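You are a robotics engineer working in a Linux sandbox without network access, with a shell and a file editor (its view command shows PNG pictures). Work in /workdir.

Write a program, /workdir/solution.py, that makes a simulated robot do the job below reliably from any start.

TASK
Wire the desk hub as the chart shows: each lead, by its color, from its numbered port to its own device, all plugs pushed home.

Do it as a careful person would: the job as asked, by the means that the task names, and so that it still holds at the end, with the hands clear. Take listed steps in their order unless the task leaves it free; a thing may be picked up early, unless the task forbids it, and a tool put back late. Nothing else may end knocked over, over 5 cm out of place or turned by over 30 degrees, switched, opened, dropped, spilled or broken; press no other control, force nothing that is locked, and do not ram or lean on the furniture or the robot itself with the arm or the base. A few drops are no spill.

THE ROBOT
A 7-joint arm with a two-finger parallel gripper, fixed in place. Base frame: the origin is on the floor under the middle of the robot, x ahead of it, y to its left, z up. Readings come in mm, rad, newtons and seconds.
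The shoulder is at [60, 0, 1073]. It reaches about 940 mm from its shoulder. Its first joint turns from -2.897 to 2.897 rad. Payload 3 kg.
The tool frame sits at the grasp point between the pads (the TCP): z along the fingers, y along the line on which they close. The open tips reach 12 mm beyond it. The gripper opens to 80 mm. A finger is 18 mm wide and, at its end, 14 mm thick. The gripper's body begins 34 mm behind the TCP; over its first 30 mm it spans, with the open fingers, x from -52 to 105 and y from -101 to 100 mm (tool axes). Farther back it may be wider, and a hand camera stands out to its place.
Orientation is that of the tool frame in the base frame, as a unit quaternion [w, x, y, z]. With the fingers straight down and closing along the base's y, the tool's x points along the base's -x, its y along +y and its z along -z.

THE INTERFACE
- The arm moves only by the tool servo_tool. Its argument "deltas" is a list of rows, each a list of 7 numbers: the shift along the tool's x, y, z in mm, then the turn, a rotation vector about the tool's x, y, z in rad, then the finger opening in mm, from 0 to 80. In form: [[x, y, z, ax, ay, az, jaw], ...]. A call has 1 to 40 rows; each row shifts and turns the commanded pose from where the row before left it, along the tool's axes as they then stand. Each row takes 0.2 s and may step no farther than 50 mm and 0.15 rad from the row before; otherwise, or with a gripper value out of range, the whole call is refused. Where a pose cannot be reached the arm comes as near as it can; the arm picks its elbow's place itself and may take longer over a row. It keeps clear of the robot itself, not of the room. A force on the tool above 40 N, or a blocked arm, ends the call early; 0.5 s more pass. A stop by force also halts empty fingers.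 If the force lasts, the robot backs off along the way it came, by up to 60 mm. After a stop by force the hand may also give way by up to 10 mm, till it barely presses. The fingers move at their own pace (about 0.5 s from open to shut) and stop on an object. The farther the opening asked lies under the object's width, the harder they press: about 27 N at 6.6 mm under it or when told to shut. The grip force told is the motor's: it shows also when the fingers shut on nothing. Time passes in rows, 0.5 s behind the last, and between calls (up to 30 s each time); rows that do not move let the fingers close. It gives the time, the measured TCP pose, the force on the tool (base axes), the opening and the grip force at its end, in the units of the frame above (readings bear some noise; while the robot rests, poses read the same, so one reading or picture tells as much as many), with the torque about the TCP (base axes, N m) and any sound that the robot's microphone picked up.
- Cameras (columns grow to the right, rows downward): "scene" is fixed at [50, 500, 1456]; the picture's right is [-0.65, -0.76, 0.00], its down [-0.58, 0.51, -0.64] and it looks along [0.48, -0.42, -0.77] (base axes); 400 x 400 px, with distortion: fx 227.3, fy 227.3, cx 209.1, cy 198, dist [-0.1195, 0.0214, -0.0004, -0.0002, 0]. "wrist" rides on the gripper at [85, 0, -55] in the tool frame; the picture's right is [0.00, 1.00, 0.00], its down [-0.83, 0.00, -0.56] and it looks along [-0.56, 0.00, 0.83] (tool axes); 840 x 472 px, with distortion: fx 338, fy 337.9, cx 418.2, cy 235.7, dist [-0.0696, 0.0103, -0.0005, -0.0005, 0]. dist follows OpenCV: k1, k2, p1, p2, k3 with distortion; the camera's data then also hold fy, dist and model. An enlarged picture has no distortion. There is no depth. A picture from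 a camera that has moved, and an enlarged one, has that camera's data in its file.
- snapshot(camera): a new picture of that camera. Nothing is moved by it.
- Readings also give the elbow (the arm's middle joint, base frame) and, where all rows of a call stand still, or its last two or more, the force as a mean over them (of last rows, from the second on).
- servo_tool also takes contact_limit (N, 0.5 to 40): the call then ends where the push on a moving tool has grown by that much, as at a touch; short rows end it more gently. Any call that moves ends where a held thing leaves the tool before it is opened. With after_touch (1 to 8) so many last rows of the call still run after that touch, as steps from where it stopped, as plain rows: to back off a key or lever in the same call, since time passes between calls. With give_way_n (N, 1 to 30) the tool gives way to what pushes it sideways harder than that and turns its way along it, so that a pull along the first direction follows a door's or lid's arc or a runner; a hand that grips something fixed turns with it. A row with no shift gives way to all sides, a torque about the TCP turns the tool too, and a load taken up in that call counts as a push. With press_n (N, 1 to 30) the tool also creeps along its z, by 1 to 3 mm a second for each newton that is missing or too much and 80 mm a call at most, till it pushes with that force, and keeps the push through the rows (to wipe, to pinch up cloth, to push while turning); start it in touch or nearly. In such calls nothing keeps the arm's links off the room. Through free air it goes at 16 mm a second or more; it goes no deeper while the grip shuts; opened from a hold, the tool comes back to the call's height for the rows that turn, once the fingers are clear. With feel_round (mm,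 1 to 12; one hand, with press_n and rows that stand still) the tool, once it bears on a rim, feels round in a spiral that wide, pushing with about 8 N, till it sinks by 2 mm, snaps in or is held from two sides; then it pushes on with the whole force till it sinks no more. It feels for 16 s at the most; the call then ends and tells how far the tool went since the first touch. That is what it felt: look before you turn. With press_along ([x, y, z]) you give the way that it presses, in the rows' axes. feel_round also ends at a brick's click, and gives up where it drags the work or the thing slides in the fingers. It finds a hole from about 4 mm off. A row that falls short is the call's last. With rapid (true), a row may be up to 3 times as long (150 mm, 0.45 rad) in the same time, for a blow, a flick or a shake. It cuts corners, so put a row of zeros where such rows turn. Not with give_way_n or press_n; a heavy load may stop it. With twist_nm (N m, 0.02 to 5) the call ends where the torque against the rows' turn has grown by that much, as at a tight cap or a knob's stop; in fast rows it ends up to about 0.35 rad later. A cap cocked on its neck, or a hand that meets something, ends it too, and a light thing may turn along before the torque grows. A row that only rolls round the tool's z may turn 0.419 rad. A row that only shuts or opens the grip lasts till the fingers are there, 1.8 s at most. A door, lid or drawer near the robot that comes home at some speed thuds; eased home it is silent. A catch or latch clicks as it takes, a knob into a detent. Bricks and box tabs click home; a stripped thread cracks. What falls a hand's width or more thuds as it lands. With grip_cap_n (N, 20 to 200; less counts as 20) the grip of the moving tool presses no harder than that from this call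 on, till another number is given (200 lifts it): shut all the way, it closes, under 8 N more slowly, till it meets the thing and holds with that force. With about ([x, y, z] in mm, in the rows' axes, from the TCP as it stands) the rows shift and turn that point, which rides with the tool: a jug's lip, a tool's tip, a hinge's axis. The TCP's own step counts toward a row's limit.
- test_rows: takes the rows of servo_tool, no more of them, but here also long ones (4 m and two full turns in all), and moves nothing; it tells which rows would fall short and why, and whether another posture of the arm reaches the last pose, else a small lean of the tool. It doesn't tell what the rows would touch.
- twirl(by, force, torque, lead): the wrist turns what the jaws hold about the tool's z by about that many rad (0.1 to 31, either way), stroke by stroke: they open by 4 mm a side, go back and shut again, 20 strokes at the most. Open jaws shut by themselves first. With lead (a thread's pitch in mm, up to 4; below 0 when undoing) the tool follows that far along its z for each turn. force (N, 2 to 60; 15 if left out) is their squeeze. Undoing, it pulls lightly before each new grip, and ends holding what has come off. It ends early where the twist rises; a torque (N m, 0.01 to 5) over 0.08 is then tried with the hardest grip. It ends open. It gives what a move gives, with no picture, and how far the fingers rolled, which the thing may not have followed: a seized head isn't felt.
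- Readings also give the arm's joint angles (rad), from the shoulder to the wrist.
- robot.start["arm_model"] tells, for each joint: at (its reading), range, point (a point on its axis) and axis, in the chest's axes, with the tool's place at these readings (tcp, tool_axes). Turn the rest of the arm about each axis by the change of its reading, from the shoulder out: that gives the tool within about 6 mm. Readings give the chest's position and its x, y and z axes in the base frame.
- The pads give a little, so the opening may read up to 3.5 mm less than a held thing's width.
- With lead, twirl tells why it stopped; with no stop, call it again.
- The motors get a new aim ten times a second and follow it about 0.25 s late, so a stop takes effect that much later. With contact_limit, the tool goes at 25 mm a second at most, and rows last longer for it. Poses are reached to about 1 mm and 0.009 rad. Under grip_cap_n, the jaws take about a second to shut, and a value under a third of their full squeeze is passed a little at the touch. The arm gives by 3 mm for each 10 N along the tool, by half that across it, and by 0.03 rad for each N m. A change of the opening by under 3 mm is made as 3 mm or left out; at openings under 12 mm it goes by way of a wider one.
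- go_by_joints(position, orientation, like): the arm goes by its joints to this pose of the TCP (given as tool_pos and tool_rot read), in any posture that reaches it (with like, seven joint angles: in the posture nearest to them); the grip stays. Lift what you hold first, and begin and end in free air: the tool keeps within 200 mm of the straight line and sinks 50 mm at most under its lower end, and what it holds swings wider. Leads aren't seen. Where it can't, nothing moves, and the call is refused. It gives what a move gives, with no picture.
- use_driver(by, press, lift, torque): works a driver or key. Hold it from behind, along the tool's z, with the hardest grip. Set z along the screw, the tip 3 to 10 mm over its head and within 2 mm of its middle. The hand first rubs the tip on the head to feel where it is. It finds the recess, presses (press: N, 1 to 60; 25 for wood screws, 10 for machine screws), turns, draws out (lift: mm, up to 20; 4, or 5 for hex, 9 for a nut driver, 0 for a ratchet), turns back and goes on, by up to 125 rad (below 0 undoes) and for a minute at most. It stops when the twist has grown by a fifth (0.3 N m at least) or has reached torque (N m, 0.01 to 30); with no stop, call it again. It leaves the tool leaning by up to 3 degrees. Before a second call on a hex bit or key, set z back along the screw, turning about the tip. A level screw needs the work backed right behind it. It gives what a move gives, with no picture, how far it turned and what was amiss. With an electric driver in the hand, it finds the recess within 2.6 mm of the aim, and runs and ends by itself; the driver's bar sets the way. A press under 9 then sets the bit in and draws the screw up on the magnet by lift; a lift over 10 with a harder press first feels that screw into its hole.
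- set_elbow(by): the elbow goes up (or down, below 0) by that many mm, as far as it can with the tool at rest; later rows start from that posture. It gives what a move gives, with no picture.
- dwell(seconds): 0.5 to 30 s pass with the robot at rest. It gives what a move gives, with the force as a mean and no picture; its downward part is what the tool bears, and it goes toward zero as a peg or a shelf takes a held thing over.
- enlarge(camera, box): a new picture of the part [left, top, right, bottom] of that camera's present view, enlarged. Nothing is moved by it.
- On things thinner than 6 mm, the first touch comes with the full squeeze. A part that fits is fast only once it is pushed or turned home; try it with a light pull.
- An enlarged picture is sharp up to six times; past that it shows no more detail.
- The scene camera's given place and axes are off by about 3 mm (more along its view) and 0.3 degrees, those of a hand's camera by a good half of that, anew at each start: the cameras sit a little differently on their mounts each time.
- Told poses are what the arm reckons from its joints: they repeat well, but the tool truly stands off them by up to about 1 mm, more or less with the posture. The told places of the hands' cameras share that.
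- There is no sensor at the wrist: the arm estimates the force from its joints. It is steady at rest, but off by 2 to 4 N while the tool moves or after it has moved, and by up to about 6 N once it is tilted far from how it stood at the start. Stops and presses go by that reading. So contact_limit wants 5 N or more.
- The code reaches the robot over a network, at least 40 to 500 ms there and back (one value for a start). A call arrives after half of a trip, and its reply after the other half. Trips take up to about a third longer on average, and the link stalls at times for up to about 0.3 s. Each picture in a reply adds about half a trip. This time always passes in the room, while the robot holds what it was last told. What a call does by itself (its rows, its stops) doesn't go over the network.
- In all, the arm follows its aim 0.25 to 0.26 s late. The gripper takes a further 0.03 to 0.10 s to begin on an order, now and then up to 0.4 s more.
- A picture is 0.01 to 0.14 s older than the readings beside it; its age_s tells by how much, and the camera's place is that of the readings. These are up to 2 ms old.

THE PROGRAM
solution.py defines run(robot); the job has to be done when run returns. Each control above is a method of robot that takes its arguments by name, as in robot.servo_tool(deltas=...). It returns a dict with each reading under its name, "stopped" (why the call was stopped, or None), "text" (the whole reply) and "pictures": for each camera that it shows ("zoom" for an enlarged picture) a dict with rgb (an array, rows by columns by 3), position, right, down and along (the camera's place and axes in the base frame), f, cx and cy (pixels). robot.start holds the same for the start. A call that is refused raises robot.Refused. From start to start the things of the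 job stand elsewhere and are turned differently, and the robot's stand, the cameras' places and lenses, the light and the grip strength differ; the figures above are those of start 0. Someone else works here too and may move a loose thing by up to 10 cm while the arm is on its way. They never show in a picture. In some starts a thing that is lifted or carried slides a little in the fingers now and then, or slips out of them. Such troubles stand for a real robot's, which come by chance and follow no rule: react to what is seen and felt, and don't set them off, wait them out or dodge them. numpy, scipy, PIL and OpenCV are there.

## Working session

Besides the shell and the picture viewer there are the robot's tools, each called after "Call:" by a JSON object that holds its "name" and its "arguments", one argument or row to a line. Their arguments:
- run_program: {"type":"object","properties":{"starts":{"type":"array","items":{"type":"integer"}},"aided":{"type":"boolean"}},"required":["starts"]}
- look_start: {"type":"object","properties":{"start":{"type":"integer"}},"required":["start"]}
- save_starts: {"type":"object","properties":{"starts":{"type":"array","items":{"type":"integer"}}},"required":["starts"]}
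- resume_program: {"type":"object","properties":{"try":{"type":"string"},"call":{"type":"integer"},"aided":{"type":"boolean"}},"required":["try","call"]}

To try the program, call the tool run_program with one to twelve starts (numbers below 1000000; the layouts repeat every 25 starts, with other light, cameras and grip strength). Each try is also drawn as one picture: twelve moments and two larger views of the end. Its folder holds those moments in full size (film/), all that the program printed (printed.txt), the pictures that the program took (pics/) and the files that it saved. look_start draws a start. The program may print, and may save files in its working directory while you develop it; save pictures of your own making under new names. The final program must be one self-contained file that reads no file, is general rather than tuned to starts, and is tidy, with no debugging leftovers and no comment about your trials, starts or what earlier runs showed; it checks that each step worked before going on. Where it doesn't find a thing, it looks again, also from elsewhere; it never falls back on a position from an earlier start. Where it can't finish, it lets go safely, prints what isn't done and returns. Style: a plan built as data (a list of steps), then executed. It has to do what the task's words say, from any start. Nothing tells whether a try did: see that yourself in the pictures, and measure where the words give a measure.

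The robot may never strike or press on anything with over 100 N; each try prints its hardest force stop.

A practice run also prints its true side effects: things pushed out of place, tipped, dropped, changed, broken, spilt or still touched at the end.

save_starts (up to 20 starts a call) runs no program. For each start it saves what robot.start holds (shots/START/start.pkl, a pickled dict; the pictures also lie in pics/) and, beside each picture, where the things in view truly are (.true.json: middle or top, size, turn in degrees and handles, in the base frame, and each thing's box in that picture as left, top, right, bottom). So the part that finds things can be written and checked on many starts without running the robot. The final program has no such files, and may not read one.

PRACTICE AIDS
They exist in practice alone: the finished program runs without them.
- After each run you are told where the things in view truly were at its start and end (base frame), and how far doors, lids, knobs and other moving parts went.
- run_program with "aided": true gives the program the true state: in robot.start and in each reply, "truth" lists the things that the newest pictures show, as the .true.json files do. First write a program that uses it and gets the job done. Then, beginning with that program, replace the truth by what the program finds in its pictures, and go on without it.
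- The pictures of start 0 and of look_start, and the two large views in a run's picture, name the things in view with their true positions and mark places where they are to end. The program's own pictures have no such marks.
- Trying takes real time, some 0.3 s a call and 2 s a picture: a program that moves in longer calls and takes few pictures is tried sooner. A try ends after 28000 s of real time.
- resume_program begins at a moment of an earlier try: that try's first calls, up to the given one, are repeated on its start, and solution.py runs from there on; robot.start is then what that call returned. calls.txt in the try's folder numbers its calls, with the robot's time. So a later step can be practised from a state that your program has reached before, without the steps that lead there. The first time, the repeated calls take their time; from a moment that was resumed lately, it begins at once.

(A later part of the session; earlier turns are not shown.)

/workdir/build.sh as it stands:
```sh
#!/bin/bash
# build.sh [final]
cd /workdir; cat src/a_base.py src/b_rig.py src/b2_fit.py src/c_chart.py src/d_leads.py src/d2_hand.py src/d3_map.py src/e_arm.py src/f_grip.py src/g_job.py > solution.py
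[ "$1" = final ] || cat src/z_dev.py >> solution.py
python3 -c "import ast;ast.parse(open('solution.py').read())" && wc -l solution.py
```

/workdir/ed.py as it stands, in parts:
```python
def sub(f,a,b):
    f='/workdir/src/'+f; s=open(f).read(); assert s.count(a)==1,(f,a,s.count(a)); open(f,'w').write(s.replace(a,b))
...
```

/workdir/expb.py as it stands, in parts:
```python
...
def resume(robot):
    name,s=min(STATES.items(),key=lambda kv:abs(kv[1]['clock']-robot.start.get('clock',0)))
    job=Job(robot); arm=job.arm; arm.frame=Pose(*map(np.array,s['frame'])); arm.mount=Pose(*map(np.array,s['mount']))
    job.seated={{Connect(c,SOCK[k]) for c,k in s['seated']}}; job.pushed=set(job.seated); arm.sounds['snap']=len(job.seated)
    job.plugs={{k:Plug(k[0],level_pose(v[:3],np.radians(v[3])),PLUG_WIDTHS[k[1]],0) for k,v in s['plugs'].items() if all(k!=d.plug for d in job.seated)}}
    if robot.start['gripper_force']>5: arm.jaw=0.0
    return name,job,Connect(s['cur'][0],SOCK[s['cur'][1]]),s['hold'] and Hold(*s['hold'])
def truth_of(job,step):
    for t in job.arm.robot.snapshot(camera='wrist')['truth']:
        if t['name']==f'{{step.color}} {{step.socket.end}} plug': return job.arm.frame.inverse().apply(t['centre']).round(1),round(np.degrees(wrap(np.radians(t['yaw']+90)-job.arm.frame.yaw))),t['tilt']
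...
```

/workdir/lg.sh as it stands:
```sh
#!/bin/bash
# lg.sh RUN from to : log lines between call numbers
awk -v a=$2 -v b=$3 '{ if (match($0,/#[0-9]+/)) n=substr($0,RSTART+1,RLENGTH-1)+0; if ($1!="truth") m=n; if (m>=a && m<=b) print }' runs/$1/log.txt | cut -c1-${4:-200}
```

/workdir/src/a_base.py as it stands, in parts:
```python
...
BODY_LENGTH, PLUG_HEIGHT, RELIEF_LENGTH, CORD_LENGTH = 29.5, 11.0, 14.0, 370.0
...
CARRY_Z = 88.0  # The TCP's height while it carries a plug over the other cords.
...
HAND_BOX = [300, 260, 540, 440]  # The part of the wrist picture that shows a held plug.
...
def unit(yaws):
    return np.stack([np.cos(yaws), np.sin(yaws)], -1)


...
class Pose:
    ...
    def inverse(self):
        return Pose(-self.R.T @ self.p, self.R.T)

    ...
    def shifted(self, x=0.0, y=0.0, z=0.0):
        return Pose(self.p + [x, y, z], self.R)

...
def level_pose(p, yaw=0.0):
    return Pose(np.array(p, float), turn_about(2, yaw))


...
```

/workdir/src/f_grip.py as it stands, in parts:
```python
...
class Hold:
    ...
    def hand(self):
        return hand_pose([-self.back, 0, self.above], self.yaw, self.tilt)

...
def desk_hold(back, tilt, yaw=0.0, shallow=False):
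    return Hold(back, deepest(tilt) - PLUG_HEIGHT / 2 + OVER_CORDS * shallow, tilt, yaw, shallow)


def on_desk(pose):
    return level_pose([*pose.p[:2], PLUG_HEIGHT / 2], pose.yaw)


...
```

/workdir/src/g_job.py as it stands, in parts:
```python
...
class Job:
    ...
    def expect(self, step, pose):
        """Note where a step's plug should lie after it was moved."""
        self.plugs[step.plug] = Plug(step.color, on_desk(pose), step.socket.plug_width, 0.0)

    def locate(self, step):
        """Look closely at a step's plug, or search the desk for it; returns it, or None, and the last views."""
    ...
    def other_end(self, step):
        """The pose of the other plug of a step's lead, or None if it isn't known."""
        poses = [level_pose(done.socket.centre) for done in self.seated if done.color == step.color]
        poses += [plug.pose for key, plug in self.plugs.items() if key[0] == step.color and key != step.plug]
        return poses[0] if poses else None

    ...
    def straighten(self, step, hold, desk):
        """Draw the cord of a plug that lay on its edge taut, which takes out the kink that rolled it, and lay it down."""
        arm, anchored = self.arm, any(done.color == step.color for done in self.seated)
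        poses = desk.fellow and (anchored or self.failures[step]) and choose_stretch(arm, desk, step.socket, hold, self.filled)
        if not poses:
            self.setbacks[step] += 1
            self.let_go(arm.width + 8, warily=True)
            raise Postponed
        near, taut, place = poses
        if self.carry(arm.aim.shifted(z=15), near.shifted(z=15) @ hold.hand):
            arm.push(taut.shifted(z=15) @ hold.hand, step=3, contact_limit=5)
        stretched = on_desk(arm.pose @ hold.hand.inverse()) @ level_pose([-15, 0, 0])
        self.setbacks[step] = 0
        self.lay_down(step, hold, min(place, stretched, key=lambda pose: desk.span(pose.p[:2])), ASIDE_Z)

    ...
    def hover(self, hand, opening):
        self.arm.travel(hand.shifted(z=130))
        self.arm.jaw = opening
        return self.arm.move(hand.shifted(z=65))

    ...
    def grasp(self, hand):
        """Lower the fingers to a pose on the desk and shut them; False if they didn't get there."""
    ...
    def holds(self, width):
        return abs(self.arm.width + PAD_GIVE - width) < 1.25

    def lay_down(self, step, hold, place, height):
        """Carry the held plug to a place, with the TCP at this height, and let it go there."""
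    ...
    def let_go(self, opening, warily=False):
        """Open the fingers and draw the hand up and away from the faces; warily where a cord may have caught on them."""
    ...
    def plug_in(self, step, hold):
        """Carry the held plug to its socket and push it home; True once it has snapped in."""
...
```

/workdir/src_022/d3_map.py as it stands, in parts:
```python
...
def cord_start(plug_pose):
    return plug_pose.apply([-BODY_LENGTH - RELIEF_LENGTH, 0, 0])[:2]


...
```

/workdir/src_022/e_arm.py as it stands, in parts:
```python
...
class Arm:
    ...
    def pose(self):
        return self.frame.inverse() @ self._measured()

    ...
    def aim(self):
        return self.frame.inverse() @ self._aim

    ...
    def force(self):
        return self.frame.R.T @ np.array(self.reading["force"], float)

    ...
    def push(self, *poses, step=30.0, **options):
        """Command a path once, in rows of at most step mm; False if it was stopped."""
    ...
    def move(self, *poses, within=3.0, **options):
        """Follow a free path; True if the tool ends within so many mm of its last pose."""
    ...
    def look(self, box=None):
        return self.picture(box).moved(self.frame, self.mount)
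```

```bash
cd /workdir && cat src/f_grip.py src/e_arm.py
```

```text
# ---------------------------------------------------------------- choosing a grip


@dataclass(frozen=True)
class Hold:
    """Where the TCP is in a plug's axes: so far behind its front, so far above its axis, tilted by degrees.

    A shallow hold takes only the plug's upper half, so the fingertips stay above cords that lie beside it.
    """
    back: float
    above: float
    tilt: float
    yaw: float = 0.0
    shallow: bool = False

    @property
    def hand(self):
        return hand_pose([-self.back, 0, self.above], self.yaw, self.tilt)

    def dipped(self, dip):
        """The hold that this one comes to on a plug that lies nose down by an angle."""
        x, _, z = np.array([-self.back, 0, self.above]) @ turn_about(1, dip)
        return replace(self, back=-x, above=z, tilt=self.tilt + np.degrees(dip))


def deepest(tilt):
    """The TCP's height with the fingertips just over the desk."""
    return 12 * np.cos(np.radians(tilt)) + 9 * abs(np.sin(np.radians(tilt))) + 0.9


def desk_hold(back, tilt, yaw=0.0, shallow=False):
    return Hold(back, deepest(tilt) - PLUG_HEIGHT / 2 + OVER_CORDS * shallow, tilt, yaw, shallow)


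def on_desk(pose):
    return level_pose([*pose.p[:2], PLUG_HEIGHT / 2], pose.yaw)


def hand_points(opening):
    """Points all over the hand and between its fingers, in tool axes."""
    parts = [grid([-20, -10, 0, 10, 20], np.linspace(-101, 101, 21), [-34, -50, -66, -82]),
             grid([-52, -40, -27], [-17, 0, 17], [-45, -57, -70, -82]),
             grid([-44, 44], [-44, 0, 44], [-108, -135, -160]),
             grid([77, 95, 107], [-12, 12], [-48, -77])]
    for z, outer in ((12, 14), (2, 14), (-8, 15), (-16, 24), (-24, 34), (-32, 42)):
        parts.append(grid([-9, 0, 9], np.linspace(-1, 1, 9) * (opening / 2 + outer), [z]))
    return np.vstack([part.reshape(-1, 3) for part in parts])


def clearance(hand, opening, seated=()):
    """The hand's least distance from the boxes and from the plugs that sit in these sockets."""
    x, y, z = hand.apply(hand_points(opening)).T
    gaps = [np.max([-x, np.abs(y - middle) - half, z - height], 0) for middle, half, height in BOXES]
    gaps += [np.max([-x - 45, np.abs(y - s.y) - s.plug_width / 2, z - SOCKET_Z - 6], 0) + 2 for s in seated]
    return np.min(gaps)


def has_access(arm, hand, opening, seated):
    """Whether the hand can come straight down to a pose."""
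    return arm.reaches(hand) and all(clearance(hand.shifted(z=z), opening, seated) >= 4 for z in (0, 15, 30))


def crowding(hand, opening, clutter):
    """How much of the clutter the fingers would meet or come close to on their way down to a pose."""
    tips = level_pose(hand.apply([0, 0, 12]), hand.yaw)
    x, y, z = tips.inverse().apply(clutter).T
    lean = -z * (tips.R[:, 0] @ hand.R[:, 2])
    lengthwise = np.maximum(x - np.maximum(lean, 0), np.minimum(lean, 0) - x) - 9
    gaps = np.maximum(lengthwise, np.abs(y) - opening / 2 - np.interp(z, [20, 44], [FINGER_THICKNESS, 42]))
    return np.interp(gaps, [-1, 0, 5], [1, 0.3, 0]).sum() * MAP_CELL ** 2 / 10


def seat_pose(arm, socket, hold, margin=3.0):
    """A plug's pose in a socket, or None where the hand can't put it there with this hold.

    A round plug is rolled about its axis where that brings it within reach.
    """
    for roll in range(0, 31, 2) if socket.size[0] == socket.size[1] else [0]:
        seat = Pose(socket.centre, turn_about(0, np.sign(socket.y) * np.radians(roll)))
        if arm.stretch(seat.shifted(x=margin) @ hold.hand) < MOST_STRETCH:
            fits = hold.tilt < 35 and clearance(level_pose(socket.centre) @ hold.hand, socket.plug_width) >= margin
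            return seat if fits else None
    return None


def can_take(arm, plug_pose, socket, seated=()):
    """Whether a plug that lies free at this pose can be gripped so that it goes into its socket."""
    holds = (desk_hold(back, tilt) for back, tilt in product((20, 28), TILTS))
    return any(has_access(arm, plug_pose @ hold.hand, 24, seated) and seat_pose(arm, socket, hold) for hold in holds)


def grip_options(width, dip, shallow_cost):
    """Each hold and opening for a plug, with what it costs on a bare desk."""
    for back, tilt, degrees, gap in product((15, 17, 20, 23, 26, 28, 30), TILTS, (0, -12, 12, -26, 26), (6, 10, 14)):
        cost = max((back - 20) / 5, (20 - back) / 3) * (1 + abs(degrees) / 26) + abs(degrees) / 6 + (14 - gap) / 8
        yaw = np.radians(degrees)
        opening = (width + 18 * abs(np.sin(yaw))) / np.cos(yaw) + gap
        yield cost + abs(tilt + np.degrees(dip) - 20) / 10, desk_hold(back, tilt, yaw), opening
        if back < 25:
            yield cost + shallow_cost + abs(tilt - 9) / 12, desk_hold(back, tilt, yaw, shallow=True), opening


def choose_grip(arm, plug_pose, options, clutter, bulky, seated, drawback):
    """The best option, given each hold's drawback for its purpose: hold, opening and crowding (endless if there is none)."""
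    raised = clutter[clutter[:, 2] > 2 * OVER_CORDS]

    def crowd_of(hold, opening):
        hand = plug_pose @ hold.hand
        if not hold.shallow:
            return crowding(hand, opening, clutter) + crowding(hand, opening, bulky)
        between_fingers = crowding(hand, opening - 2 * FINGER_THICKNESS, raised)
        return 0.1 * crowding(hand, opening, raised) + 0.4 * between_fingers + 2 * crowding(hand, opening, bulky)

    drawback = cache(drawback)
    grips = [(cost + drawback(replace(hold, yaw=0.0)), hold, opening, crowd_of(hold, opening)) for cost, hold, opening in options]
    for cost, hold, opening, crowd in sorted(grips, key=lambda grip: grip[0] + 3 * grip[3]):
        if cost < np.inf and has_access(arm, plug_pose @ hold.hand, opening, seated):
            return hold, opening, crowd
    return None, 0.0, np.inf


def is_covered(plug, hold, clutter):
    """Whether a cord lies over the plug in front of the fingers."""
    x, y, _ = plug.pose.inverse().apply(clutter).T
    return ((x > -hold.back) & (x < 10) & (np.abs(y) < plug.width / 2)).sum() > 3


# ---------------------------------------------------------------- freeing a plug


@dataclass(frozen=True)
class Pull:
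    """A way to move a plug that can't well be gripped: where the hand takes its cord and where it lets go."""
    cost: float
    start: Pose
    end: Pose


def place_costs(desk, middles):
    """How ill a plug with its middle at these places, whichever way it points, could be taken."""
    x, y = np.moveaxis(middles, -1, 0)
    astray = np.max([x + 120, -250 - x, -320 - y, y - 400], 0)
    taut = np.maximum(desk.span(middles) - CORD_LENGTH + 20, 0)
    return np.maximum(48 - desk.room(middles), 0) ** 2 / 60 + np.maximum(astray, 0) / 3 + taut ** 2 / 200


def swung(middle, other_end):
    """The pose that a loose plug takes at a place: it turns away from the lead's other end as the cord gets tauter."""
    away = (middle - other_end)[:2]
    bend = np.arccos(min(np.linalg.norm(away) / (CORD_LENGTH + 100), 1))
    yaw = np.sign(away[1]) * max(abs(heading(away)) - bend, 0)
    return pose_about(middle, np.clip(yaw, -1.5, 1.5))


def free_place(arm, desk, socket, hold, seated):
    """A good place near the hand to lay its plug down, or None."""
    middles = grid(np.arange(-230, -90, 10), np.arange(-320, 401, 10), [PLUG_HEIGHT / 2]).reshape(-1, 3)
    costs = place_costs(desk, middles[:, :2]) + np.linalg.norm(middles - arm.pose.p, axis=1) / 80
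    places = (swung(middle, desk.fellow.p) if desk.fellow else pose_about(middle, 0) for middle in middles[np.argsort(costs)[:80]])
    return next((place for place in places
                 if has_access(arm, place @ hold.hand, 28, seated) and can_take(arm, place, socket, seated)), None)


def choose_stretch(arm, desk, socket, hold, seated):
    """Three poses of the held plug in line with its cord: as near as it is now, with the cord taut, and laid down."""
    anchor = cord_start(desk.fellow)
    away = cord_start(arm.pose @ hold.hand.inverse()) - anchor

    def in_line(yaw, span):
        return level_pose([*anchor + (span + BODY_LENGTH + RELIEF_LENGTH) * unit(yaw), PLUG_HEIGHT / 2], yaw)

    def cost(option):
        yaw, span = option
        return place_costs(desk, middle_of(in_line(yaw, span))[:2]) + 3 * abs(yaw - heading(away)) - span / 30

    for yaw, span in sorted(product(np.radians(np.arange(-130, 131, 4)), CORD_LENGTH - np.arange(20, 150, 15)), key=cost)[:200]:
        poses = [in_line(yaw, length) for length in (min(np.linalg.norm(away), span), CORD_LENGTH, span)]
        if all(has_access(arm, pose @ hold.hand, 28, seated) for pose in poses) and can_take(arm, poses[-1], socket, seated):
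            return poses
    return None


def crossings(desk, starts, ends, margin):
    """For what length straight ways come within a margin of the other leads."""
    ways = starts + (ends - starts) * np.linspace(0, 1, 40)[:, None, None]
    seen = (ways > WORK_LOW).all(-1)
    return ((desk.room(ways) < margin) & seen).mean(0) * np.linalg.norm(ends - starts, axis=-1)


def hand_on_cord(place, yaw, tilt):
    return hand_pose([*place - 12 * np.sin(np.radians(tilt)) * unit(yaw), deepest(tilt)], yaw, tilt)


def pull_options(desk, cord, index, middle):
    """Where a cord, held at one of its places, may be drawn: the cost, the end of the way and the plug's turn.

    The plug, with its middle at the given place, trails like a rod.
    """
    shifts = grid(*[np.arange(-232.5, 233, 15)] * 2).reshape(-1, 2)
    distances, ends, rod = np.linalg.norm(shifts, axis=1), cord[index] + shifts, middle - cord[index]
    length = np.linalg.norm(rod)
    skew = wrap(heading(rod) - heading(-shifts))
    turns = 2 * np.arctan(np.tan(skew / 2) * np.exp(-distances / length)) - skew
    middles = ends + length * unit(heading(rod) + turns)
    slack = CORD_LENGTH - index * CORD_STEP - desk.span(ends)
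    costs = (place_costs(desk, middles) + distances / 40 + np.abs(skew) + np.maximum(60 - slack, 0) / 10
             + crossings(desk, cord[index], ends, 20) / 10 + crossings(desk, middle, middles, 6) / 15)
    possible = ((np.abs(skew) < 1.8) & (distances > 35) & (ends[:, 0] < -60) & (crossings(desk, cord[index], ends, 12) == 0)
                & ((slack > 25) | (desk.span(ends) < desk.span(cord[index]))))
    return [(costs[i], ends[i], turns[i]) for i in np.argsort(costs) if possible[i]][:25]


def choose_pull(arm, desk, plug_pose, cord, seated, tried, limit):
    """The best way to free a plug by pulling its cord; None if none costs less than the limit."""
    best = None
    for index in range(3, min(len(cord) - 2, 45), 2):
        place, along = cord[index], heading(cord[index - 2] - cord[index + 2])
        clutter = desk.round_cord(cord[max(index - 7, 0):index + 8])
        hands = [hand_on_cord(place, yaw, tilt) for tilt in (0, 12, -12) for yaw in (along, along + np.pi)]
        hands = [hand for hand in hands if has_access(arm, hand, CORD_OPENING, seated)]
        if not hands or not desk.lies_flat(place):
            continue
        repeats = sum(np.exp(-np.sum((old - place) ** 2) / 300) for old in tried)
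        base = index / 8 + 3 * crowding(hands[0], CORD_OPENING + 6, clutter) + 4 * repeats
        for cost, end, turn in pull_options(desk, cord, index, middle_of(plug_pose)[:2]) if base < limit else ():
            if base + cost >= limit:
                break
            pulls = (Pull(base + cost, hand, hand_on_cord(end, hand.yaw + turn, tilt))
                     for tilt in (0, 14, -14, -25) for hand in hands if max(abs(hand.yaw), abs(hand.yaw + turn)) < 2.2)
            pull = next((pull for pull in pulls if has_access(arm, pull.end, CORD_OPENING, seated)), None)
            if pull:
                limit, best = pull.cost, pull
    return best


# ---------------------------------------------------------------- the arm


def between(a, b, share):
    spin = Rotation.from_matrix(b.R @ a.R.T).as_rotvec()
    return Pose(a.p + share * (b.p - a.p), Rotation.from_rotvec(share * spin).as_matrix() @ a.R)


def apart(a, b):
    """Distance and angle between two poses."""
    return np.linalg.norm(a.p - b.p), Rotation.from_matrix(a.R @ b.R.T).magnitude()


class Arm:
    """Absolute moves and pictures, in a frame of choice, on top of the robot's relative rows."""

    def __init__(self, robot):
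        self.robot = robot
        self.reading = robot.start
        self.frame, self.mount = STILL, STILL
        self.jaw = float(np.clip(robot.start["width"], 0, 80))
        self.sounds = Counter()
        self._aim = self._measured()  # Estimate of the commanded pose, in the base frame.

    def _measured(self):
        w, x, y, z = self.reading["tool_rot"]
        return Pose(np.array(self.reading["tool_pos"], float), Rotation.from_quat([x, y, z, w]).as_matrix())

    @property
    def pose(self):
        return self.frame.inverse() @ self._measured()

    @property
    def aim(self):
        return self.frame.inverse() @ self._aim

    @property
    def force(self):
        return self.frame.R.T @ np.array(self.reading["force"], float)

    @property
    def width(self):
        return self.reading["width"]

    def _shoulder_from_wrist(self, pose):
        """How far the shoulder would be behind the wrist along the tool's axis, and off that axis."""
        *across, along = (self.frame @ pose).inverse().apply(SHOULDER)
        return -along - WRIST_BACK, np.hypot(*across) - WRIST_ASIDE

    def stretch(self, pose):
        return np.hypot(*self._shoulder_from_wrist(pose))

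    def reaches(self, pose, spare=0.0):
        """Whether the arm gets to a pose with its elbow up, clear of the mast and of its wrist's stops."""
        hand, stretch = self.frame @ pose, self.stretch(pose)
        if not LEAST_STRETCH < stretch < MOST_STRETCH - spare:
            return False
        behind, aside = self._shoulder_from_wrist(pose)
        forearm = np.arccos((FOREARM ** 2 + stretch ** 2 - UPPER_ARM ** 2) / (2 * FOREARM * stretch))
        azimuth = heading(hand.apply([0, 0, -WRIST_BACK]) - SHOULDER)
        return (forearm - np.arctan2(aside, behind) < MOST_WRIST_BEND and azimuth < MOST_AZIMUTH
                and -2.6 < wrap(azimuth - hand.yaw) < 1.9)

    def _take(self, reading):
        self.reading = reading
        self.sounds.update(re.findall("snap|pop", str(reading.get("heard"))))
        if reading["stopped"]:
            self._aim = self._measured()
        return not reading["stopped"]

    def push(self, *poses, step=30.0, **options):
        """Command a path once, in rows of at most step mm; False if it was stopped."""
        rows = []
        for pose in poses:
            start, goal = self._aim, self.frame @ pose
            distance, angle = apart(start, goal)
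            count = int(max(distance / step, angle / 0.1)) + 1
            for i in range(count):
                row = between(start, goal, i / count).inverse() @ between(start, goal, (i + 1) / count)
                rows.append([*row.p, *Rotation.from_matrix(row.R).as_rotvec(), self.jaw])
            self._aim = goal
        rows = np.array(rows).tolist()
        return all(self._take(self.robot.servo_tool(deltas=rows[i:i + 40], **options)) for i in range(0, len(rows), 40))

    def move(self, *poses, within=3.0, **options):
        """Follow a free path; True if the tool ends within so many mm of its last pose."""
        for path in (poses, poses[-1:], poses[-1:]):
            if not self.push(*path, **options):
                return False
            distance, angle = apart(self.pose, poses[-1])
            self._aim = between(self._aim, self._measured(), 1.0 if distance > 1.6 or angle > 0.02 else 0.4)
            if distance <= within and angle <= 0.03:
                return True
        return False

    def hop(self, hand):
        """Go by the joints to a base-frame pose, with the elbow up if that can be; False if there is no way."""
        azimuth = heading(hand.p - SHOULDER)
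        like = [azimuth, 0.3, 0.0, 2.2, 0.0, 0.7, np.clip(wrap(azimuth - hand.yaw + 0.75) - 0.75, -3.5, 2.0)]
        x, y, z, w = Rotation.from_matrix(hand.R).as_quat()
        for posture in ({"like": like}, {}):
            try:
                self._take(self.robot.go_by_joints(position=hand.p.tolist(), orientation=[w, x, y, z], **posture))
            except self.robot.Refused:
                continue
            self._aim = self._measured()
            return True
        return False

    def travel(self, pose):
        """Go through free air, in hops short enough to stay near the straight line; True if it got there."""
        start, goal = self._measured(), self.frame @ pose
        distance, angle = apart(start, goal)
        count = int(max(distance / 240, angle / 1.0)) + 1
        for i in range(count):
            hand = between(start, goal, (i + 1) / count)
            if not self.hop(hand):
                self.move(self.frame.inverse() @ hand)
        return apart(self.pose, pose)[0] < 5

    def leave_mast(self):
        """An arm that starts far to the left may have its forearm behind the mast, and must then go over it."""
        if heading(self._measured().p - SHOULDER) > 1.75 and not self.hop(hand_round_base(1.6, 430, 1070, 10)):
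            for waypoint in WAY_OVER_MAST:
                self.hop(hand_round_base(*waypoint))

    def feel_round(self, force):
        """Press toward the faces and feel for a hole."""
        along = (self.aim.R.T @ [1, 0, 0]).tolist()
        self._take(self.robot.servo_tool(deltas=[[0, 0, 0, 0, 0, 0, self.jaw]] * 5, press_n=force, press_along=along,
                                         feel_round=4.5))

    def set_jaw(self, opening):
        self.jaw = float(opening)
        self.push(self.aim)

    def picture(self, box=None):
        """A base-frame view of the wrist camera, enlarged if a box is given."""
        if box is None:
            return View(self.robot.snapshot(camera="wrist")["pictures"]["wrist"])
        return View(self.robot.enlarge(camera="wrist", box=box)["pictures"]["zoom"])

    def look(self, box=None):
        return self.picture(box).moved(self.frame, self.mount)
```

```bash
cd /workdir && ./lg.sh 031_start46 23 90 220 | head -90; cat x3.py x4.py
```

```text
      #23 t744 servo p[-134.5  -51.3  149.3] F[ 1.1  1.  -0.8] w79.6    
  < #23 connect  -> False 
> #23 connect [ blue>port5]
  < #29 note_plugs [[v25 v27 v29] blue] -> {[blue wide]:Plug(blue [-101.8  -37.4    8.9]@46 w17.3 m0.013 roll8 pitch-3)} 
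  < #29 locate  -> [Plug(blue [-101.8  -37.4    8.9]@46 w17.3 m0.013 roll8 pitch-3) [v25 v27 v29]] 
    truth #29 in plug axes [-14.8  -0.8  -0.9] dyaw 0.9 tilt 90
  < #29 choose_grip  -> [Hold(b20.0 a13.2 t9.0 y0S) 31.00 0.00] 
      #31 t757 servo p[-115.5  -51.3   84.6] F[1.1 1.3 1.1] w30.9    
  < #32 is_still_there  -> True 
      #33 t759 servo p[-115.8  -51.8   34.1] F[-0.2  0.1 -0.8] w30.9    
      #34 t762 servo p[-115.4  -52.3   18.3] F[0.5 0.5 1.1] w30.9 {'contact_limit': 6}   
      #35 t763 servo p[-115.4  -52.3   18.4] F[0.4 0.4 1. ] w18.7    
  < #35 grasp  -> True 
  > #35 straighten [ blue>port5 Hold(b20.2 a12.9 t9.0 y0S) ]
  < #35 choose_stretch  -> [[-134.3  -24.5    5.5]@106 [-157.5   56.5    5.5]@106 [-143.7    8.4    5.5]@106] 
      #36 t765 servo p[-115.8  -51.8   33.1] F[ 0.7  0.8 -1. ] w18.7 {'contact_limit': 9.0}   
      #37 t768 servo p[-129.2  -44.3   32.7] F[ 1.9 -1.2 -0.9] w18.7 {'contact_limit': 9.0}   
  < #37 carry  -> True 
      #38 t775 servo p[-152.2   37.5   34.9] F[ 0.6 -1.4  1.1] w18.7 {'contact_limit': 5}   
  > #38 lay_down [ blue>port5 Hold(b20.2 a12.9 t9.0 y0S) [-143.7    8.4    5.5]@106 30.00]
      #39 t776 servo p[-152.3   37.2   31.8] F[ 1.6 -0.6  1. ] w18.7 {'contact_limit': 9.0}   
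      #40 t779 servo p[-138.1  -10.7   29.6] F[1.  1.3 0.3] w18.7 {'contact_limit': 9.0}   
  < #40 carry  -> True 
      #41 t780 servo p[-138.1  -10.8   18.8] F[1.5 0.2 1.7] w18.7 {'contact_limit': 6}   
      #42 t782 servo p[-138.2  -10.7   18.9] F[1.1 0.4 1.7] w26.7    
      #43 t784 servo p[-138.1  -10.5   49. ] F[1.4 1.8 1.1] w26.7    
      #44 t785 servo p[-158.1  -11.2  149.6] F[2.3 1.3 0.4] w26.7    
      #45 t787 servo p[-157.9  -11.   149.4] F[2.2 1.5 1.1] w80.0    
  < #45 lay_down  -> None 
  < #45 straighten  -> None 
  < #45 connect  -> False 
> #45 connect [ blue>port5]
  < #52 note_plugs [[v48 v50 v52] blue] -> {[blue wide]:Plug(blue [-143.3    8.     8.8]@100 w16.9 m0.013 roll8 pitch-4)} 
  < #52 locate  -> [Plug(blue [-143.3    8.     8.8]@100 w16.9 m0.013 roll8 pitch-4) [v48 v50 v52]] 
    truth #52 in plug axes [-14.6  -0.7  -0.1] dyaw 2.6 tilt 88
  < #52 choose_grip  -> [Hold(b20.0 a9.8 t20.0 y0) 31.00 0.00] 
      #55 t805 servo p[-139.5  -11.7   80.1] F[2.3 0.4 1.2] w31.5    
  < #56 is_still_there  -> True 
      #57 t807 servo p[-140.2  -12.6   31.2] F[2.3 1.4 1. ] w31.5    
      #58 t810 servo p[-140.5  -10.7   14.9] F[ 2.1 -0.3  1.6] w31.5 {'contact_limit': 6}   
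      #59 t811 servo p[-140.3  -11.3   15.3] F[1.6 0.1 0.8] w19.0    
  < #59 grasp  -> True 
      #60 t813 servo p[-140.3  -11.2   15.3] F[1.6 0.4 0.5] w30.9    
      #61 t815 servo p[-139.9  -11.    45. ] F[ 0.1  3.6 -1.1] w30.9 {'contact_limit': 20}   
      #62 t820 servo p[-160.4  -11.2  149.6] F[1.3 1.5 0.1] w30.9 {'contact_limit': 20}   
      #63 t821 servo p[-160.3  -11.2  149.6] F[1.4 1.3 0.2] w79.6    
  < #63 connect  -> False 
> #63 connect [ blue>port5]
  < #70 note_plugs [[v66 v68 v70] blue] -> {[blue wide]:Plug(blue [-143.5    8.1    8.4]@100 w16.9 m0.013 roll8 pitch-4)} 
  < #70 locate  -> [Plug(blue [-143.5    8.1    8.4]@100 w16.9 m0.013 roll8 pitch-4) [v66 v68 v70]] 
    truth #70 in plug axes [-15.3  -0.2   0.2] dyaw 2.3 tilt 88
  < #70 choose_grip  -> [Hold(b20.0 a13.2 t9.0 y0S) 31.00 0.00] 
      #73 t838 servo p[-140.8  -12.1   83.7] F[2.1 1.1 1. ] w30.7    
  < #74 is_still_there  -> True 
      #75 t840 servo p[-139.8  -11.5   34.9] F[0.6 1.2 1.1] w30.7    
      #76 t843 servo p[-140.   -11.9   18.8] F[ 0.8 -0.   1.9] w30.7 {'contact_limit': 6}   
      #77 t844 servo p[-140.   -11.9   18.8] F[ 1.  -0.1  2.1] w18.6    
  < #77 grasp  -> True 
  > #77 straighten [ blue>port5 Hold(b20.3 a13.3 t9.0 y0S) ]
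  < #77 choose_stretch  -> [[-143.7    8.3    5.5]@106 [-157.5   56.5    5.5]@106 [-143.7    8.4    5.5]@106] 
      #78 t846 servo p[-139.9  -12.3   33.7] F[ 1.7 -0.7 -0.3] w18.6 {'contact_limit': 9.0}   
      #79 t847 servo p[-137.8  -11.4   33.2] F[1.6 0.6 0.9] w18.6 {'contact_limit': 9.0}   
  < #79 carry  -> True 
      #80 t852 servo p[-152.3   36.3   34.7] F[ 0.5 -1.2 -0.3] w18.6 {'contact_limit': 5}   
  > #80 lay_down [ blue>port5 Hold(b20.3 a13.3 t9.0 y0S) [-143.7    8.4    5.5]@106 30.00]
      #81 t853 servo p[-152.4   36.3   30.4] F[ 1.7 -0.   0.4] w18.6 {'contact_limit': 9.0}   
      #82 t855 servo p[-138.2  -11.7   30. ] F[ 1.6  2.3 -0.4] w18.6 {'contact_limit': 9.0}   
  < #82 carry  -> True 
      #83 t857 servo p[-137.7  -11.1   19.4] F[ 1.7 -1.7  0.6] w18.6 {'contact_limit': 6}   
      #84 t858 servo p[-137.7  -11.    19.5] F[ 1.8 -1.6  0.8] w26.7    
      #85 t860 servo p[-137.5  -11.3   49.5] F[ 1.4  0.3 -0.7] w26.7    
      #86 t862 servo p[-158.4  -10.7  150.6] F[ 0.6  0.6 -0.4] w26.7    
      #87 t863 servo p[-158.2  -11.1  150.7] F[ 1.5  1.2 -0.5] w80.0    
  < #87 lay_down  -> None 
  < #87 straighten  -> None 
  < #87 connect  -> False 
> #87 connect [ blue>port5]
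def run(robot):
    name,job,step,hold=resume(robot); arm=job.arm; W=step.socket.plug_width
    place=level_pose({'35':[-105,20,5.5],'42':[-115,60,5.5],'46':[-105,-50,5.5]}[name[9:11]])
    job.lay_down(step,hold,place,CARRY_Z)
    for n,(slack,over) in enumerate([(45,0),(15,0),(0,0),(0,0)]):
        plug,looks=job.locate(step); T=truth_of(job,step)
        place=on_desk(plug.pose); hold=desk_hold(18,4); hand=place@hold.hand
        ok=job.hover(hand,W+12) and job.grasp(hand); print(n,T,'grip',ok,arm.width)
        arm.move(arm.aim.shifted(z=4)); arm.look(HAND_BOX)
        if job.holds(W): print('plug_in',job.plug_in(step,hold)); break
        anchor=cord_start(job.other_end(step)); away=cord_start(place)-anchor; yaw=heading(away); span=np.linalg.norm(away)
        def at(d,z): return (level_pose([*anchor+unit(yaw)*(d+43.5),5.5+z],yaw)@hold.hand)
        a=arm.move(at(span,12),step=15,contact_limit=6); b=arm.push(at(max(span,370-slack),12),step=3,contact_limit=5)
        d=np.linalg.norm(cord_start(arm.pose@hold.hand.inverse())-anchor); print('   span',round(span),'->',round(d),a,b,arm.force.round(1)); arm.look(HAND_BOX)
        arm.push(at(d-12,0.5),step=4,contact_limit=6); job.expect(step,arm.pose@hold.hand.inverse()); job.let_go(W+10)
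    job.let_go(W+5)
def run(robot):
    name,job,step,hold=resume(robot); arm=job.arm
    place=level_pose({'35':[-105,20,5.5],'42':[-115,60,5.5],'46':[-105,-50,5.5]}[name[9:11]])
    job.lay_down(step,hold,place,CARRY_Z)
    for n in range(3):
        done=attempt(job.connect,step,5); job.failures[step]+=1; print(n,done)
        if done: break
```

```bash
cd /workdir && cat > x5.py <<'EOF'
def run(robot):
    name,job,step,hold=resume(robot); arm=job.arm; W=step.socket.plug_width
    place=level_pose({'35':[-105,20,5.5],'42':[-115,60,5.5],'46':[-105,-50,5.5]}[name[9:11]])
    job.lay_down(step,hold,place,CARRY_Z)
    for n,(most,back) in enumerate([(4,25),(7,25),(7,60),(7,25)]):
        plug,looks=job.locate(step); T=truth_of(job,step)
        place=on_desk(plug.pose); hold=desk_hold(20,9); hand=place@hold.hand
        ok=job.hover(hand,W+12) and job.grasp(hand); print(n,T,'grip',ok,arm.width)
        arm.move(arm.aim.shifted(z=4)); arm.look(HAND_BOX)
        if job.holds(W): print('plug_in',job.plug_in(step,hold)); break
        anchor=cord_start(job.other_end(step)); away=cord_start(place)-anchor; yaw=np.radians(106); span=np.linalg.norm(away)
        def at(d,z): return (level_pose([*anchor+unit(yaw)*(d+43.5),5.5+z],yaw)@hold.hand)
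        a=arm.move(at(span,12),at(360,12),step=15,contact_limit=6); f0=arm.force@np.r_[unit(yaw),0]; out=[]
        for d in range(364,420,3):
            arm.push(at(d,12),step=3); f=f0-arm.force@np.r_[unit(yaw),0]; out.append((d,round(f,1)))
            if f>most: break
        print('   span',round(span),out); arm.look(HAND_BOX); arm.look()
        arm.push(at(d-back,0.5),step=4,contact_limit=6); job.expect(step,arm.pose@hold.hand.inverse()); job.let_go(W+10)
    job.let_go(W+5)
EOF
python3 expb.py x5.py 022_start46:392; grep -n "CORD_LENGTH\|RELIEF_LENGTH\|BODY_LENGTH =" src/a_base.py src/b_rig.py src/d*.py | head
```

```text
{'022_start46:392': (694.0, ('blue', 'port5'), (14.0, 12.9, 4.0, 0.0, True))}
src/a_base.py:35:BODY_LENGTH, PLUG_HEIGHT, RELIEF_LENGTH, CORD_LENGTH = 29.5, 11.0, 14.0, 370.0
src/d3_map.py:12:    return plug_pose.apply([-BODY_LENGTH - RELIEF_LENGTH, 0, 0])[:2]
src/d3_map.py:88:        for _ in range(round(CORD_LENGTH / CORD_STEP)):
src/d3_map.py:105:        hidden = CORD_STEP * np.arange(1, CORD_LENGTH / CORD_STEP + 2 - len(cord))
src/d3_map.py:107:        return level_pose([*cord[0] + (BODY_LENGTH + RELIEF_LENGTH) * unit(yaw), 0], yaw), cord
src/d_leads.py:121:    parts = ((-BODY_LENGTH, 0, width / 2, PLUG_HEIGHT / 2), (-BODY_LENGTH - RELIEF_LENGTH, 2 - BODY_LENGTH, 3.8, 3.8),
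```

Call:
{"name": "resume_program", "arguments": {
  "try": "022_start46",
  "call": 392,
  "aided": true
}}

```text
start 46: the program ran to its end; ended at 824 s after 74 calls; force stops 0; side effects: none; picture: runs/033_start46/film.png
truly, at the start (base frame, mm): red lead middle [509.0, 171.0, 742.0]; red wide plug middle [598.0, 256.0, 745.0], turned -32.0 degrees; red small plug middle [547.0, 287.0, 745.0], turned -32.0 degrees; yellow lead middle [267.0, 238.0, 742.0]; yellow wide plug middle [388.0, 260.0, 745.0], turned -65.0 degrees; yellow small plug middle [362.0, 314.0, 745.0], turned -65.0 degrees; white lead middle [392.0, 334.0, 743.0]; white wide plug middle [489.0, 412.0, 745.0], turned -31.0 degrees; white small plug middle [438.0, 443.0, 745.0], turned -31.0 degrees; green lead middle [744.0, -79.0, 742.0]; green wide plug middle [769.0, 42.0, 745.0], turned -26.0 degrees; green small plug middle [822.0, 14.0, 745.0], turned -26.0 degrees; orange lead middle [598.0, 60.0, 743.0]; orange wide plug middle [597.0, 183.0, 745.0], turned -14.0 degrees; orange small plug middle [656.0, 169.0, 745.0], turned -14.0 degrees; blue lead middle [582.0, 45.0, 744.0]
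truly, at the end (base frame, mm): red lead middle [415.0, 351.0, 757.0]; red wide plug middle [577.0, 329.0, 776.0], turned -45.0 degrees; yellow lead middle [208.0, 275.0, 742.0]; yellow wide plug middle [332.0, 303.0, 745.0], turned -66.0 degrees; white lead middle [331.0, 342.0, 743.0]; white wide plug middle [468.0, 375.0, 745.0], turned -64.0 degrees; green lead middle [688.0, -154.0, 742.0]; green wide plug middle [704.0, -23.0, 745.0], turned -14.0 degrees; green small plug middle [758.0, -65.0, 745.0], turned -23.0 degrees; orange lead middle [679.0, 100.0, 761.0]; orange wide plug middle [697.0, 209.0, 776.0], turned -45.0 degrees; orange small plug middle [815.0, 89.0, 776.0], turned -45.0 degrees; blue lead middle [713.0, 67.0, 757.0]; blue wide plug middle [673.0, 233.0, 776.0], turned -45.0 degrees; blue small plug middle [877.0, 28.0, 776.0], turned -47.0 degrees; wiring chart middle [817.0, 363.0, 912.0], turned -54.0 degrees
0 (array([-110.8,  -49.3,    8.7]), 44, 90) grip True 18.9
   span 286 [(364, np.float64(-0.5)), (367, np.float64(-0.2)), (370, np.float64(-0.4)), (373, np.float64(1.5)), (376, np.float64(2.1)), (379, np.float64(0.5)), (382, np.float64(0.1)), (385, np.float64(1.0)), (388, np.float64(3.3)), (391, np.float64(3.8)), (394, np.float64(4.8))]
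1 (array([-142.6,   20.7,    5.7]), 113, 88) grip True 16.1
plug_in True
```

```bash
cd /workdir && cat > /tmp/e.py <<'EOF'
import sys; sys.path.insert(0,'/workdir')
from ed import *
sub('f_grip.py',"(min(np.linalg.norm(away), span), CORD_LENGTH, span)]","(min(np.linalg.norm(away), span), CORD_LENGTH + 40, span)]")
sub('f_grip.py',"CORD_LENGTH - np.arange(20, 150, 15))","CORD_LENGTH - np.arange(5, 150, 15))")
sub('g_job.py',"arm.push(taut.shifted(z=15) @ hold.hand, step=3, contact_limit=5)","arm.push(taut.shifted(z=15) @ hold.hand, step=2, contact_limit=5.5)")
sub('g_job.py',"@ level_pose([-15, 0, 0])\n","@ level_pose([-25, 0, 0])\n")
EOF
python3 /tmp/e.py; ./lg.sh 032_start42 60 140 200 | head -100; python3 expb.py x4.py 022_start35:540 022_start42:529 022_start46:392
```

```text
      #60 t990 servo p[-179.9  232.8   46. ] F[ 1.6 -0.  -0.3] w16.5 {'contact_limit': 20}   
      #61 t995 servo p[-200.2  232.8  150.2] F[ 0.9 -0.4  0.6] w16.5 {'contact_limit': 20}   
      #62 t996 servo p[-200.1  232.8  150.1] F[ 0.8 -0.4  0.6] w79.7    
  < #62 draw_cord  -> [-27.  -16.3   0. ]@-17 
  < #62 connect  -> False 
> #62 connect [ yellow>port3]
  < #68 note_plugs [[v64 v66 v68] yellow] -> {[yellow wide]:Plug(yellow [-97.4  50.1   7.3]@-26 w18.5 m0.014 roll-2 pitch-4)} 
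  < #68 locate  -> [Plug(yellow [-97.4  50.1   7.3]@-26 w18.5 m0.014 roll-2 pitch-4) [v64 v66 v68]] 
    truth #68 in plug axes [-15.5  -0.3  -0.3] dyaw 0.2 tilt 90
  < #68 choose_grip  -> [Hold(b28.0 a9.8 t20.0 y0) 31.00 0.12] 
      #70 t1010 servo p[-122.6   62.2   80.8] F[0.3 1.7 0.8] w30.8    
  < #71 is_still_there  -> True 
      #72 t1012 servo p[-122.2   62.7   31.6] F[0.2 1.5 1.6] w30.8    
      #73 t1014 servo p[-121.8   62.4   15.5] F[-0.5  1.7  1.4] w30.8 {'contact_limit': 6}   
      #74 t1016 servo p[-121.9   62.5   15.4] F[-0.5  1.7  1.4] w18.6    
  < #74 grasp  -> True 
      #75 t1017 servo p[-121.8   62.5   15.5] F[-0.4  1.8  1.4] w31.6    
      #76 t1019 servo p[-122.5   61.6   44.6] F[ 0.5  1.7 -0.6] w31.6 {'contact_limit': 20}   
      #77 t1024 servo p[-142.8   62.3  149.5] F[0.2 1.9 1.1] w31.6 {'contact_limit': 20}   
      #78 t1025 servo p[-142.7   62.3  149.5] F[0.2 2.  1.4] w79.9    
  < #78 connect  -> False 
> #78 connect [ yellow>port3]
  < #84 note_plugs [[v80 v82 v84] yellow] -> {[yellow wide]:Plug(yellow [-97.5  49.7   7.9]@-26 w18.5 m0.016 roll-3 pitch-3)} 
  < #84 locate  -> [Plug(yellow [-97.5  49.7   7.9]@-26 w18.5 m0.016 roll-3 pitch-3) [v80 v82 v84]] 
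    truth #84 in plug axes [-15.2  -0.8   0.3] dyaw -0.1 tilt 90
  < #84 choose_grip  -> [Hold(b20.0 a13.2 t9.0 y0S) 31.00 0.21] 
      #86 t1037 servo p[-116.1   59.1   83.5] F[-0.5  1.7  1.7] w30.8    
  < #87 is_still_there  -> True 
      #88 t1039 servo p[-115.8   58.9   34.2] F[0.4 0.6 3. ] w30.8    
      #89 t1041 servo p[-115.9   58.6   18.3] F[0.5 0.5 2. ] w30.8 {'contact_limit': 6}   
      #90 t1042 servo p[-115.9   58.6   18.1] F[0.5 0.6 2. ] w18.6    
  < #90 grasp  -> True 
  > #90 straighten [ yellow>port3 Hold(b20.5 a12.6 t9.0 y0S) ]
  < #90 choose_stretch  -> [[-144.7   25.1    5.5]@-90 [-144.7  -42.     5.5]@-90 [-144.7    8.     5.5]@-90] 
      #91 t1044 servo p[-115.8   58.6   33. ] F[0.2 1.2 0.7] w18.6 {'contact_limit': 9.0}   
      #92 t1048 servo p[-144.7   46.1   32.7] F[0.4 1.8 0.3] w18.6 {'contact_limit': 9.0}   
  < #92 carry  -> True 
      #93 t1053 servo p[-144.7  -22.3   31.8] F[-0.2  1.3 -0.3] w18.6 {'contact_limit': 5}   
  > #93 lay_down [ yellow>port3 Hold(b20.5 a12.6 t9.0 y0S) [-144.7    8.     5.5]@-90 30.00]
      #94 t1054 servo p[-144.4  -22.    28.8] F[0.1 1.8 0.2] w18.6 {'contact_limit': 9.0}   
      #95 t1057 servo p[-144.9   28.1   29.4] F[ 1.1  0.4 -0.5] w18.6 {'contact_limit': 9.0}   
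  < #95 carry  -> True 
      #96 t1058 servo p[-144.4   27.9   18.1] F[1.3 0.5 0.6] w18.6 {'contact_limit': 6}   
      #97 t1060 servo p[-144.4   28.    18. ] F[1.4 0.6 0.4] w26.7    
      #98 t1061 servo p[-144.9   28.    47.4] F[-0.2  0.   0. ] w26.7    
      #99 t1063 servo p[-165.    28.5  149.6] F[0.8 0.6 0.8] w26.7    
      #100 t1064 servo p[-165.    28.3  149.6] F[0.9 0.6 0.8] w79.9    
  < #100 lay_down  -> None 
  < #100 straighten  -> None 
  < #100 connect  -> False 
> #100 connect [ yellow>port3]
  < #107 note_plugs [[v103 v105 v107] yellow] -> {[yellow wide]:Plug(yellow [-137.1    2.6    6. ]@-92 w17.4 m0.004 roll2 pitch-23)} 
  < #107 locate  -> [Plug(yellow [-137.1    2.6    6. ]@-92 w17.4 m0.004 roll2 pitch-23) [v103 v105 v107]] 
    truth #107 in plug axes [-14.4   0.4   0.5] dyaw 1.0 tilt 65
  < #107 choose_grip  -> [Hold(b20.0 a8.0 t4.0 y0) 31.00 0.00] 
      #110 t1080 servo p[-136.9   22.3   78.4] F[0.  0.7 1. ] w30.8    
  < #111 is_still_there  -> True 
      #112 t1082 servo p[-135.7   23.3   29.4] F[0.  0.3 0.5] w30.8    
      #113 t1085 servo p[-136.4   22.5   13.2] F[0.2 1.3 1.8] w30.8 {'contact_limit': 6}   
      #114 t1086 servo p[-136.4   22.4   13.3] F[0.2 1.3 1.5] w17.0    
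  < #114 grasp  -> True 
  < #114 is_covered  -> False 
  > #114 plug_in [ yellow>port3 Hold(b21.2 a-0.5 t26.9 y0)]
  < #114 way_over  -> [[-136.4   22.6   88. ]@-92 [-86.2  17.   88. ]@-0] 
      #115 t1087 servo p[-136.2   22.5   27.9] F[ 0.9  1.1 -0.7] w17.0 {'contact_limit': 9.0}   
      #116 t1090 servo p[-136.2   22.8   87.9] F[-0.7  0.9 -0.6] w17.0 {'contact_limit': 9.0}   
      #117 t1095 servo p[-85.7  17.   88. ] F[0.2 3.  1. ] w17.0 {'contact_limit': 9.0}   
      #118 t1097 servo p[-54.9  16.8  56.7] F[-0.6  0.7  0.9] w17.0 {'contact_limit': 9.0}   
  < #118 carry  -> True 
      #119 t1099 servo p[-54.6  17.1  28.2] F[0.6 1.7 1.7] w17.0 {'contact_limit': 9.0}   
  < #119 carry  -> True 
  < #120 fit_held_plug  -> [-34.5  17.9  28.3]@-0 slip [-1.2  0.8 -0. ] pitch 2.7 edges 0.22
    socket off [0.  0.2 0.2]
  < #120 line_up  -> [-20.   16.3  35.1]@-0 
      #121 t1102 servo p[-33.1  16.9  35.3] F[0.  2.1 0.9] w17.0    
      #122 t1104 servo p[-23.5  16.4  35.1] F[-26.9   7.1   4.6] w17.0 {'contact_limit': np.float64(32.0)}   
      #123 t1106 servo p[-23.1  16.5  35. ] F[0.7 3.  0.3] w17.0 {'contact_limit': np.float64(5.1080555040501565)}  stopped in row 3: the force on the tool changed by as much as was asked; the command
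  < #123 push_home  -> False 
      #124 t1108 servo p[-47.4  16.4  36. ] F[1.4 1.7 2.5] w17.0    
      #125 t1109 servo p[-53.4  16.6  29.3] F[0.4 1.9 1.5] w17.0 {'contact_limit': 9.0}   
  < #125 carry  -> True 
  < #126 fit_held_plug  -> [-34.   17.3  29.4]@0 slip [-1.8  0.7 -0.1] pitch 2.7 edges 0.16
    socket off [0.  0.2 0.6]
  < #126 line_up  -> [-19.4  16.4  35.5]@-0 
      #127 t1111 servo p[-31.7  16.6  35.7] F[-0.9  2.4  0.8] w17.0    
      #128 t1112 servo p[-31.8  16.6  35.7] F[-1.1  2.3  1.1] w17.0    
      #129 t1122 servo p[-25.7  16.4  36.3] F[-0.7  2.3  0.4] w17.0 {'press_n': 10, 'feel_round': 4.5}  stopped in row 5: it sank and bears again, or is held from two sides; the commanded pose is now 
      #130 t1124 servo p[-21.1  16.4  35.9] F[-21.6   6.9   5.3] w17.0 {'contact_limit': 32} snap  
      #131 t1125 servo p[-21.1  16.4  35.9] F[-15.2   6.1   3.7] w17.0    
  < #131 push_home  -> True 
  < #131 plug_in  -> True 
      #132 t1126 servo p[-21.2  16.3  35.9] F[-0.2  2.1  0.3] w21.9    
      #133 t1128 servo p[-24.2  17.1  66.6] F[ 1.3  2.  -0.6] w21.9    
      #134 t1129 servo p[-70.3  16.8 149.7] F[0.2 2.2 0.3] w21.9    
      #135 t1131 servo p[-70.2  16.4 149.5] F[0.2 2.1 0.6] w79.9    
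  < #135 connect  -> True 
cpu 11.511081599 sounds {'snap': 11}
{'022_start35:540': (858.6, ('orange', 'port6'), (15.2, 12.6, 4.0, 0.0, True)), '022_start42:529': (881.5, ('yellow', 'port3'), (20.2, 11.9, 4.0, 0.0, True)), '022_start46:392': (694.0, ('blue', 'port5'), (14.0, 12.9, 4.0, 0.0, True))}
```

Call:
{"name": "resume_program", "arguments": {
  "try": "022_start46",
  "call": 392,
  "aided": true
}}

```text
start 46: the program ran to its end; ended at 855 s after 78 calls; force stops 0; side effects: none; picture: runs/034_start46/film.png
truly, at the start (base frame, mm): red lead middle [509.0, 171.0, 742.0]; red wide plug middle [598.0, 256.0, 745.0], turned -32.0 degrees; red small plug middle [547.0, 287.0, 745.0], turned -32.0 degrees; yellow lead middle [267.0, 238.0, 742.0]; yellow wide plug middle [388.0, 260.0, 745.0], turned -65.0 degrees; yellow small plug middle [362.0, 314.0, 745.0], turned -65.0 degrees; white lead middle [392.0, 334.0, 743.0]; white wide plug middle [489.0, 412.0, 745.0], turned -31.0 degrees; white small plug middle [438.0, 443.0, 745.0], turned -31.0 degrees; green lead middle [744.0, -79.0, 742.0]; green wide plug middle [769.0, 42.0, 745.0], turned -26.0 degrees; green small plug middle [822.0, 14.0, 745.0], turned -26.0 degrees; orange lead middle [598.0, 60.0, 743.0]; orange wide plug middle [597.0, 183.0, 745.0], turned -14.0 degrees; orange small plug middle [656.0, 169.0, 745.0], turned -14.0 degrees; blue lead middle [582.0, 45.0, 744.0]
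truly, at the end (base frame, mm): red lead middle [415.0, 351.0, 757.0]; red wide plug middle [577.0, 329.0, 776.0], turned -45.0 degrees; yellow lead middle [208.0, 275.0, 742.0]; yellow wide plug middle [332.0, 303.0, 745.0], turned -66.0 degrees; white lead middle [331.0, 342.0, 743.0]; white wide plug middle [468.0, 375.0, 745.0], turned -64.0 degrees; green lead middle [688.0, -154.0, 742.0]; green wide plug middle [704.0, -23.0, 745.0], turned -14.0 degrees; green small plug middle [758.0, -65.0, 745.0], turned -23.0 degrees; orange lead middle [680.0, 96.0, 761.0]; orange wide plug middle [697.0, 209.0, 776.0], turned -45.0 degrees; orange small plug middle [815.0, 89.0, 776.0], turned -46.0 degrees; blue lead middle [713.0, 66.0, 757.0]; blue wide plug middle [673.0, 233.0, 776.0], turned -45.0 degrees; blue small plug middle [877.0, 28.0, 776.0], turned -47.0 degrees; wiring chart middle [817.0, 363.0, 912.0], turned -54.0 degrees
0 True
```

```bash
cd /workdir && ./build.sh && ls runs | grep ^022 | tr '\n' ' ' && cp -r src src_035
```

```text
1785 solution.py
022_start25 022_start29 022_start34 022_start35 022_start39 022_start42 022_start44 022_start45 022_start46 022_start47 022_start48 022_start49 
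```

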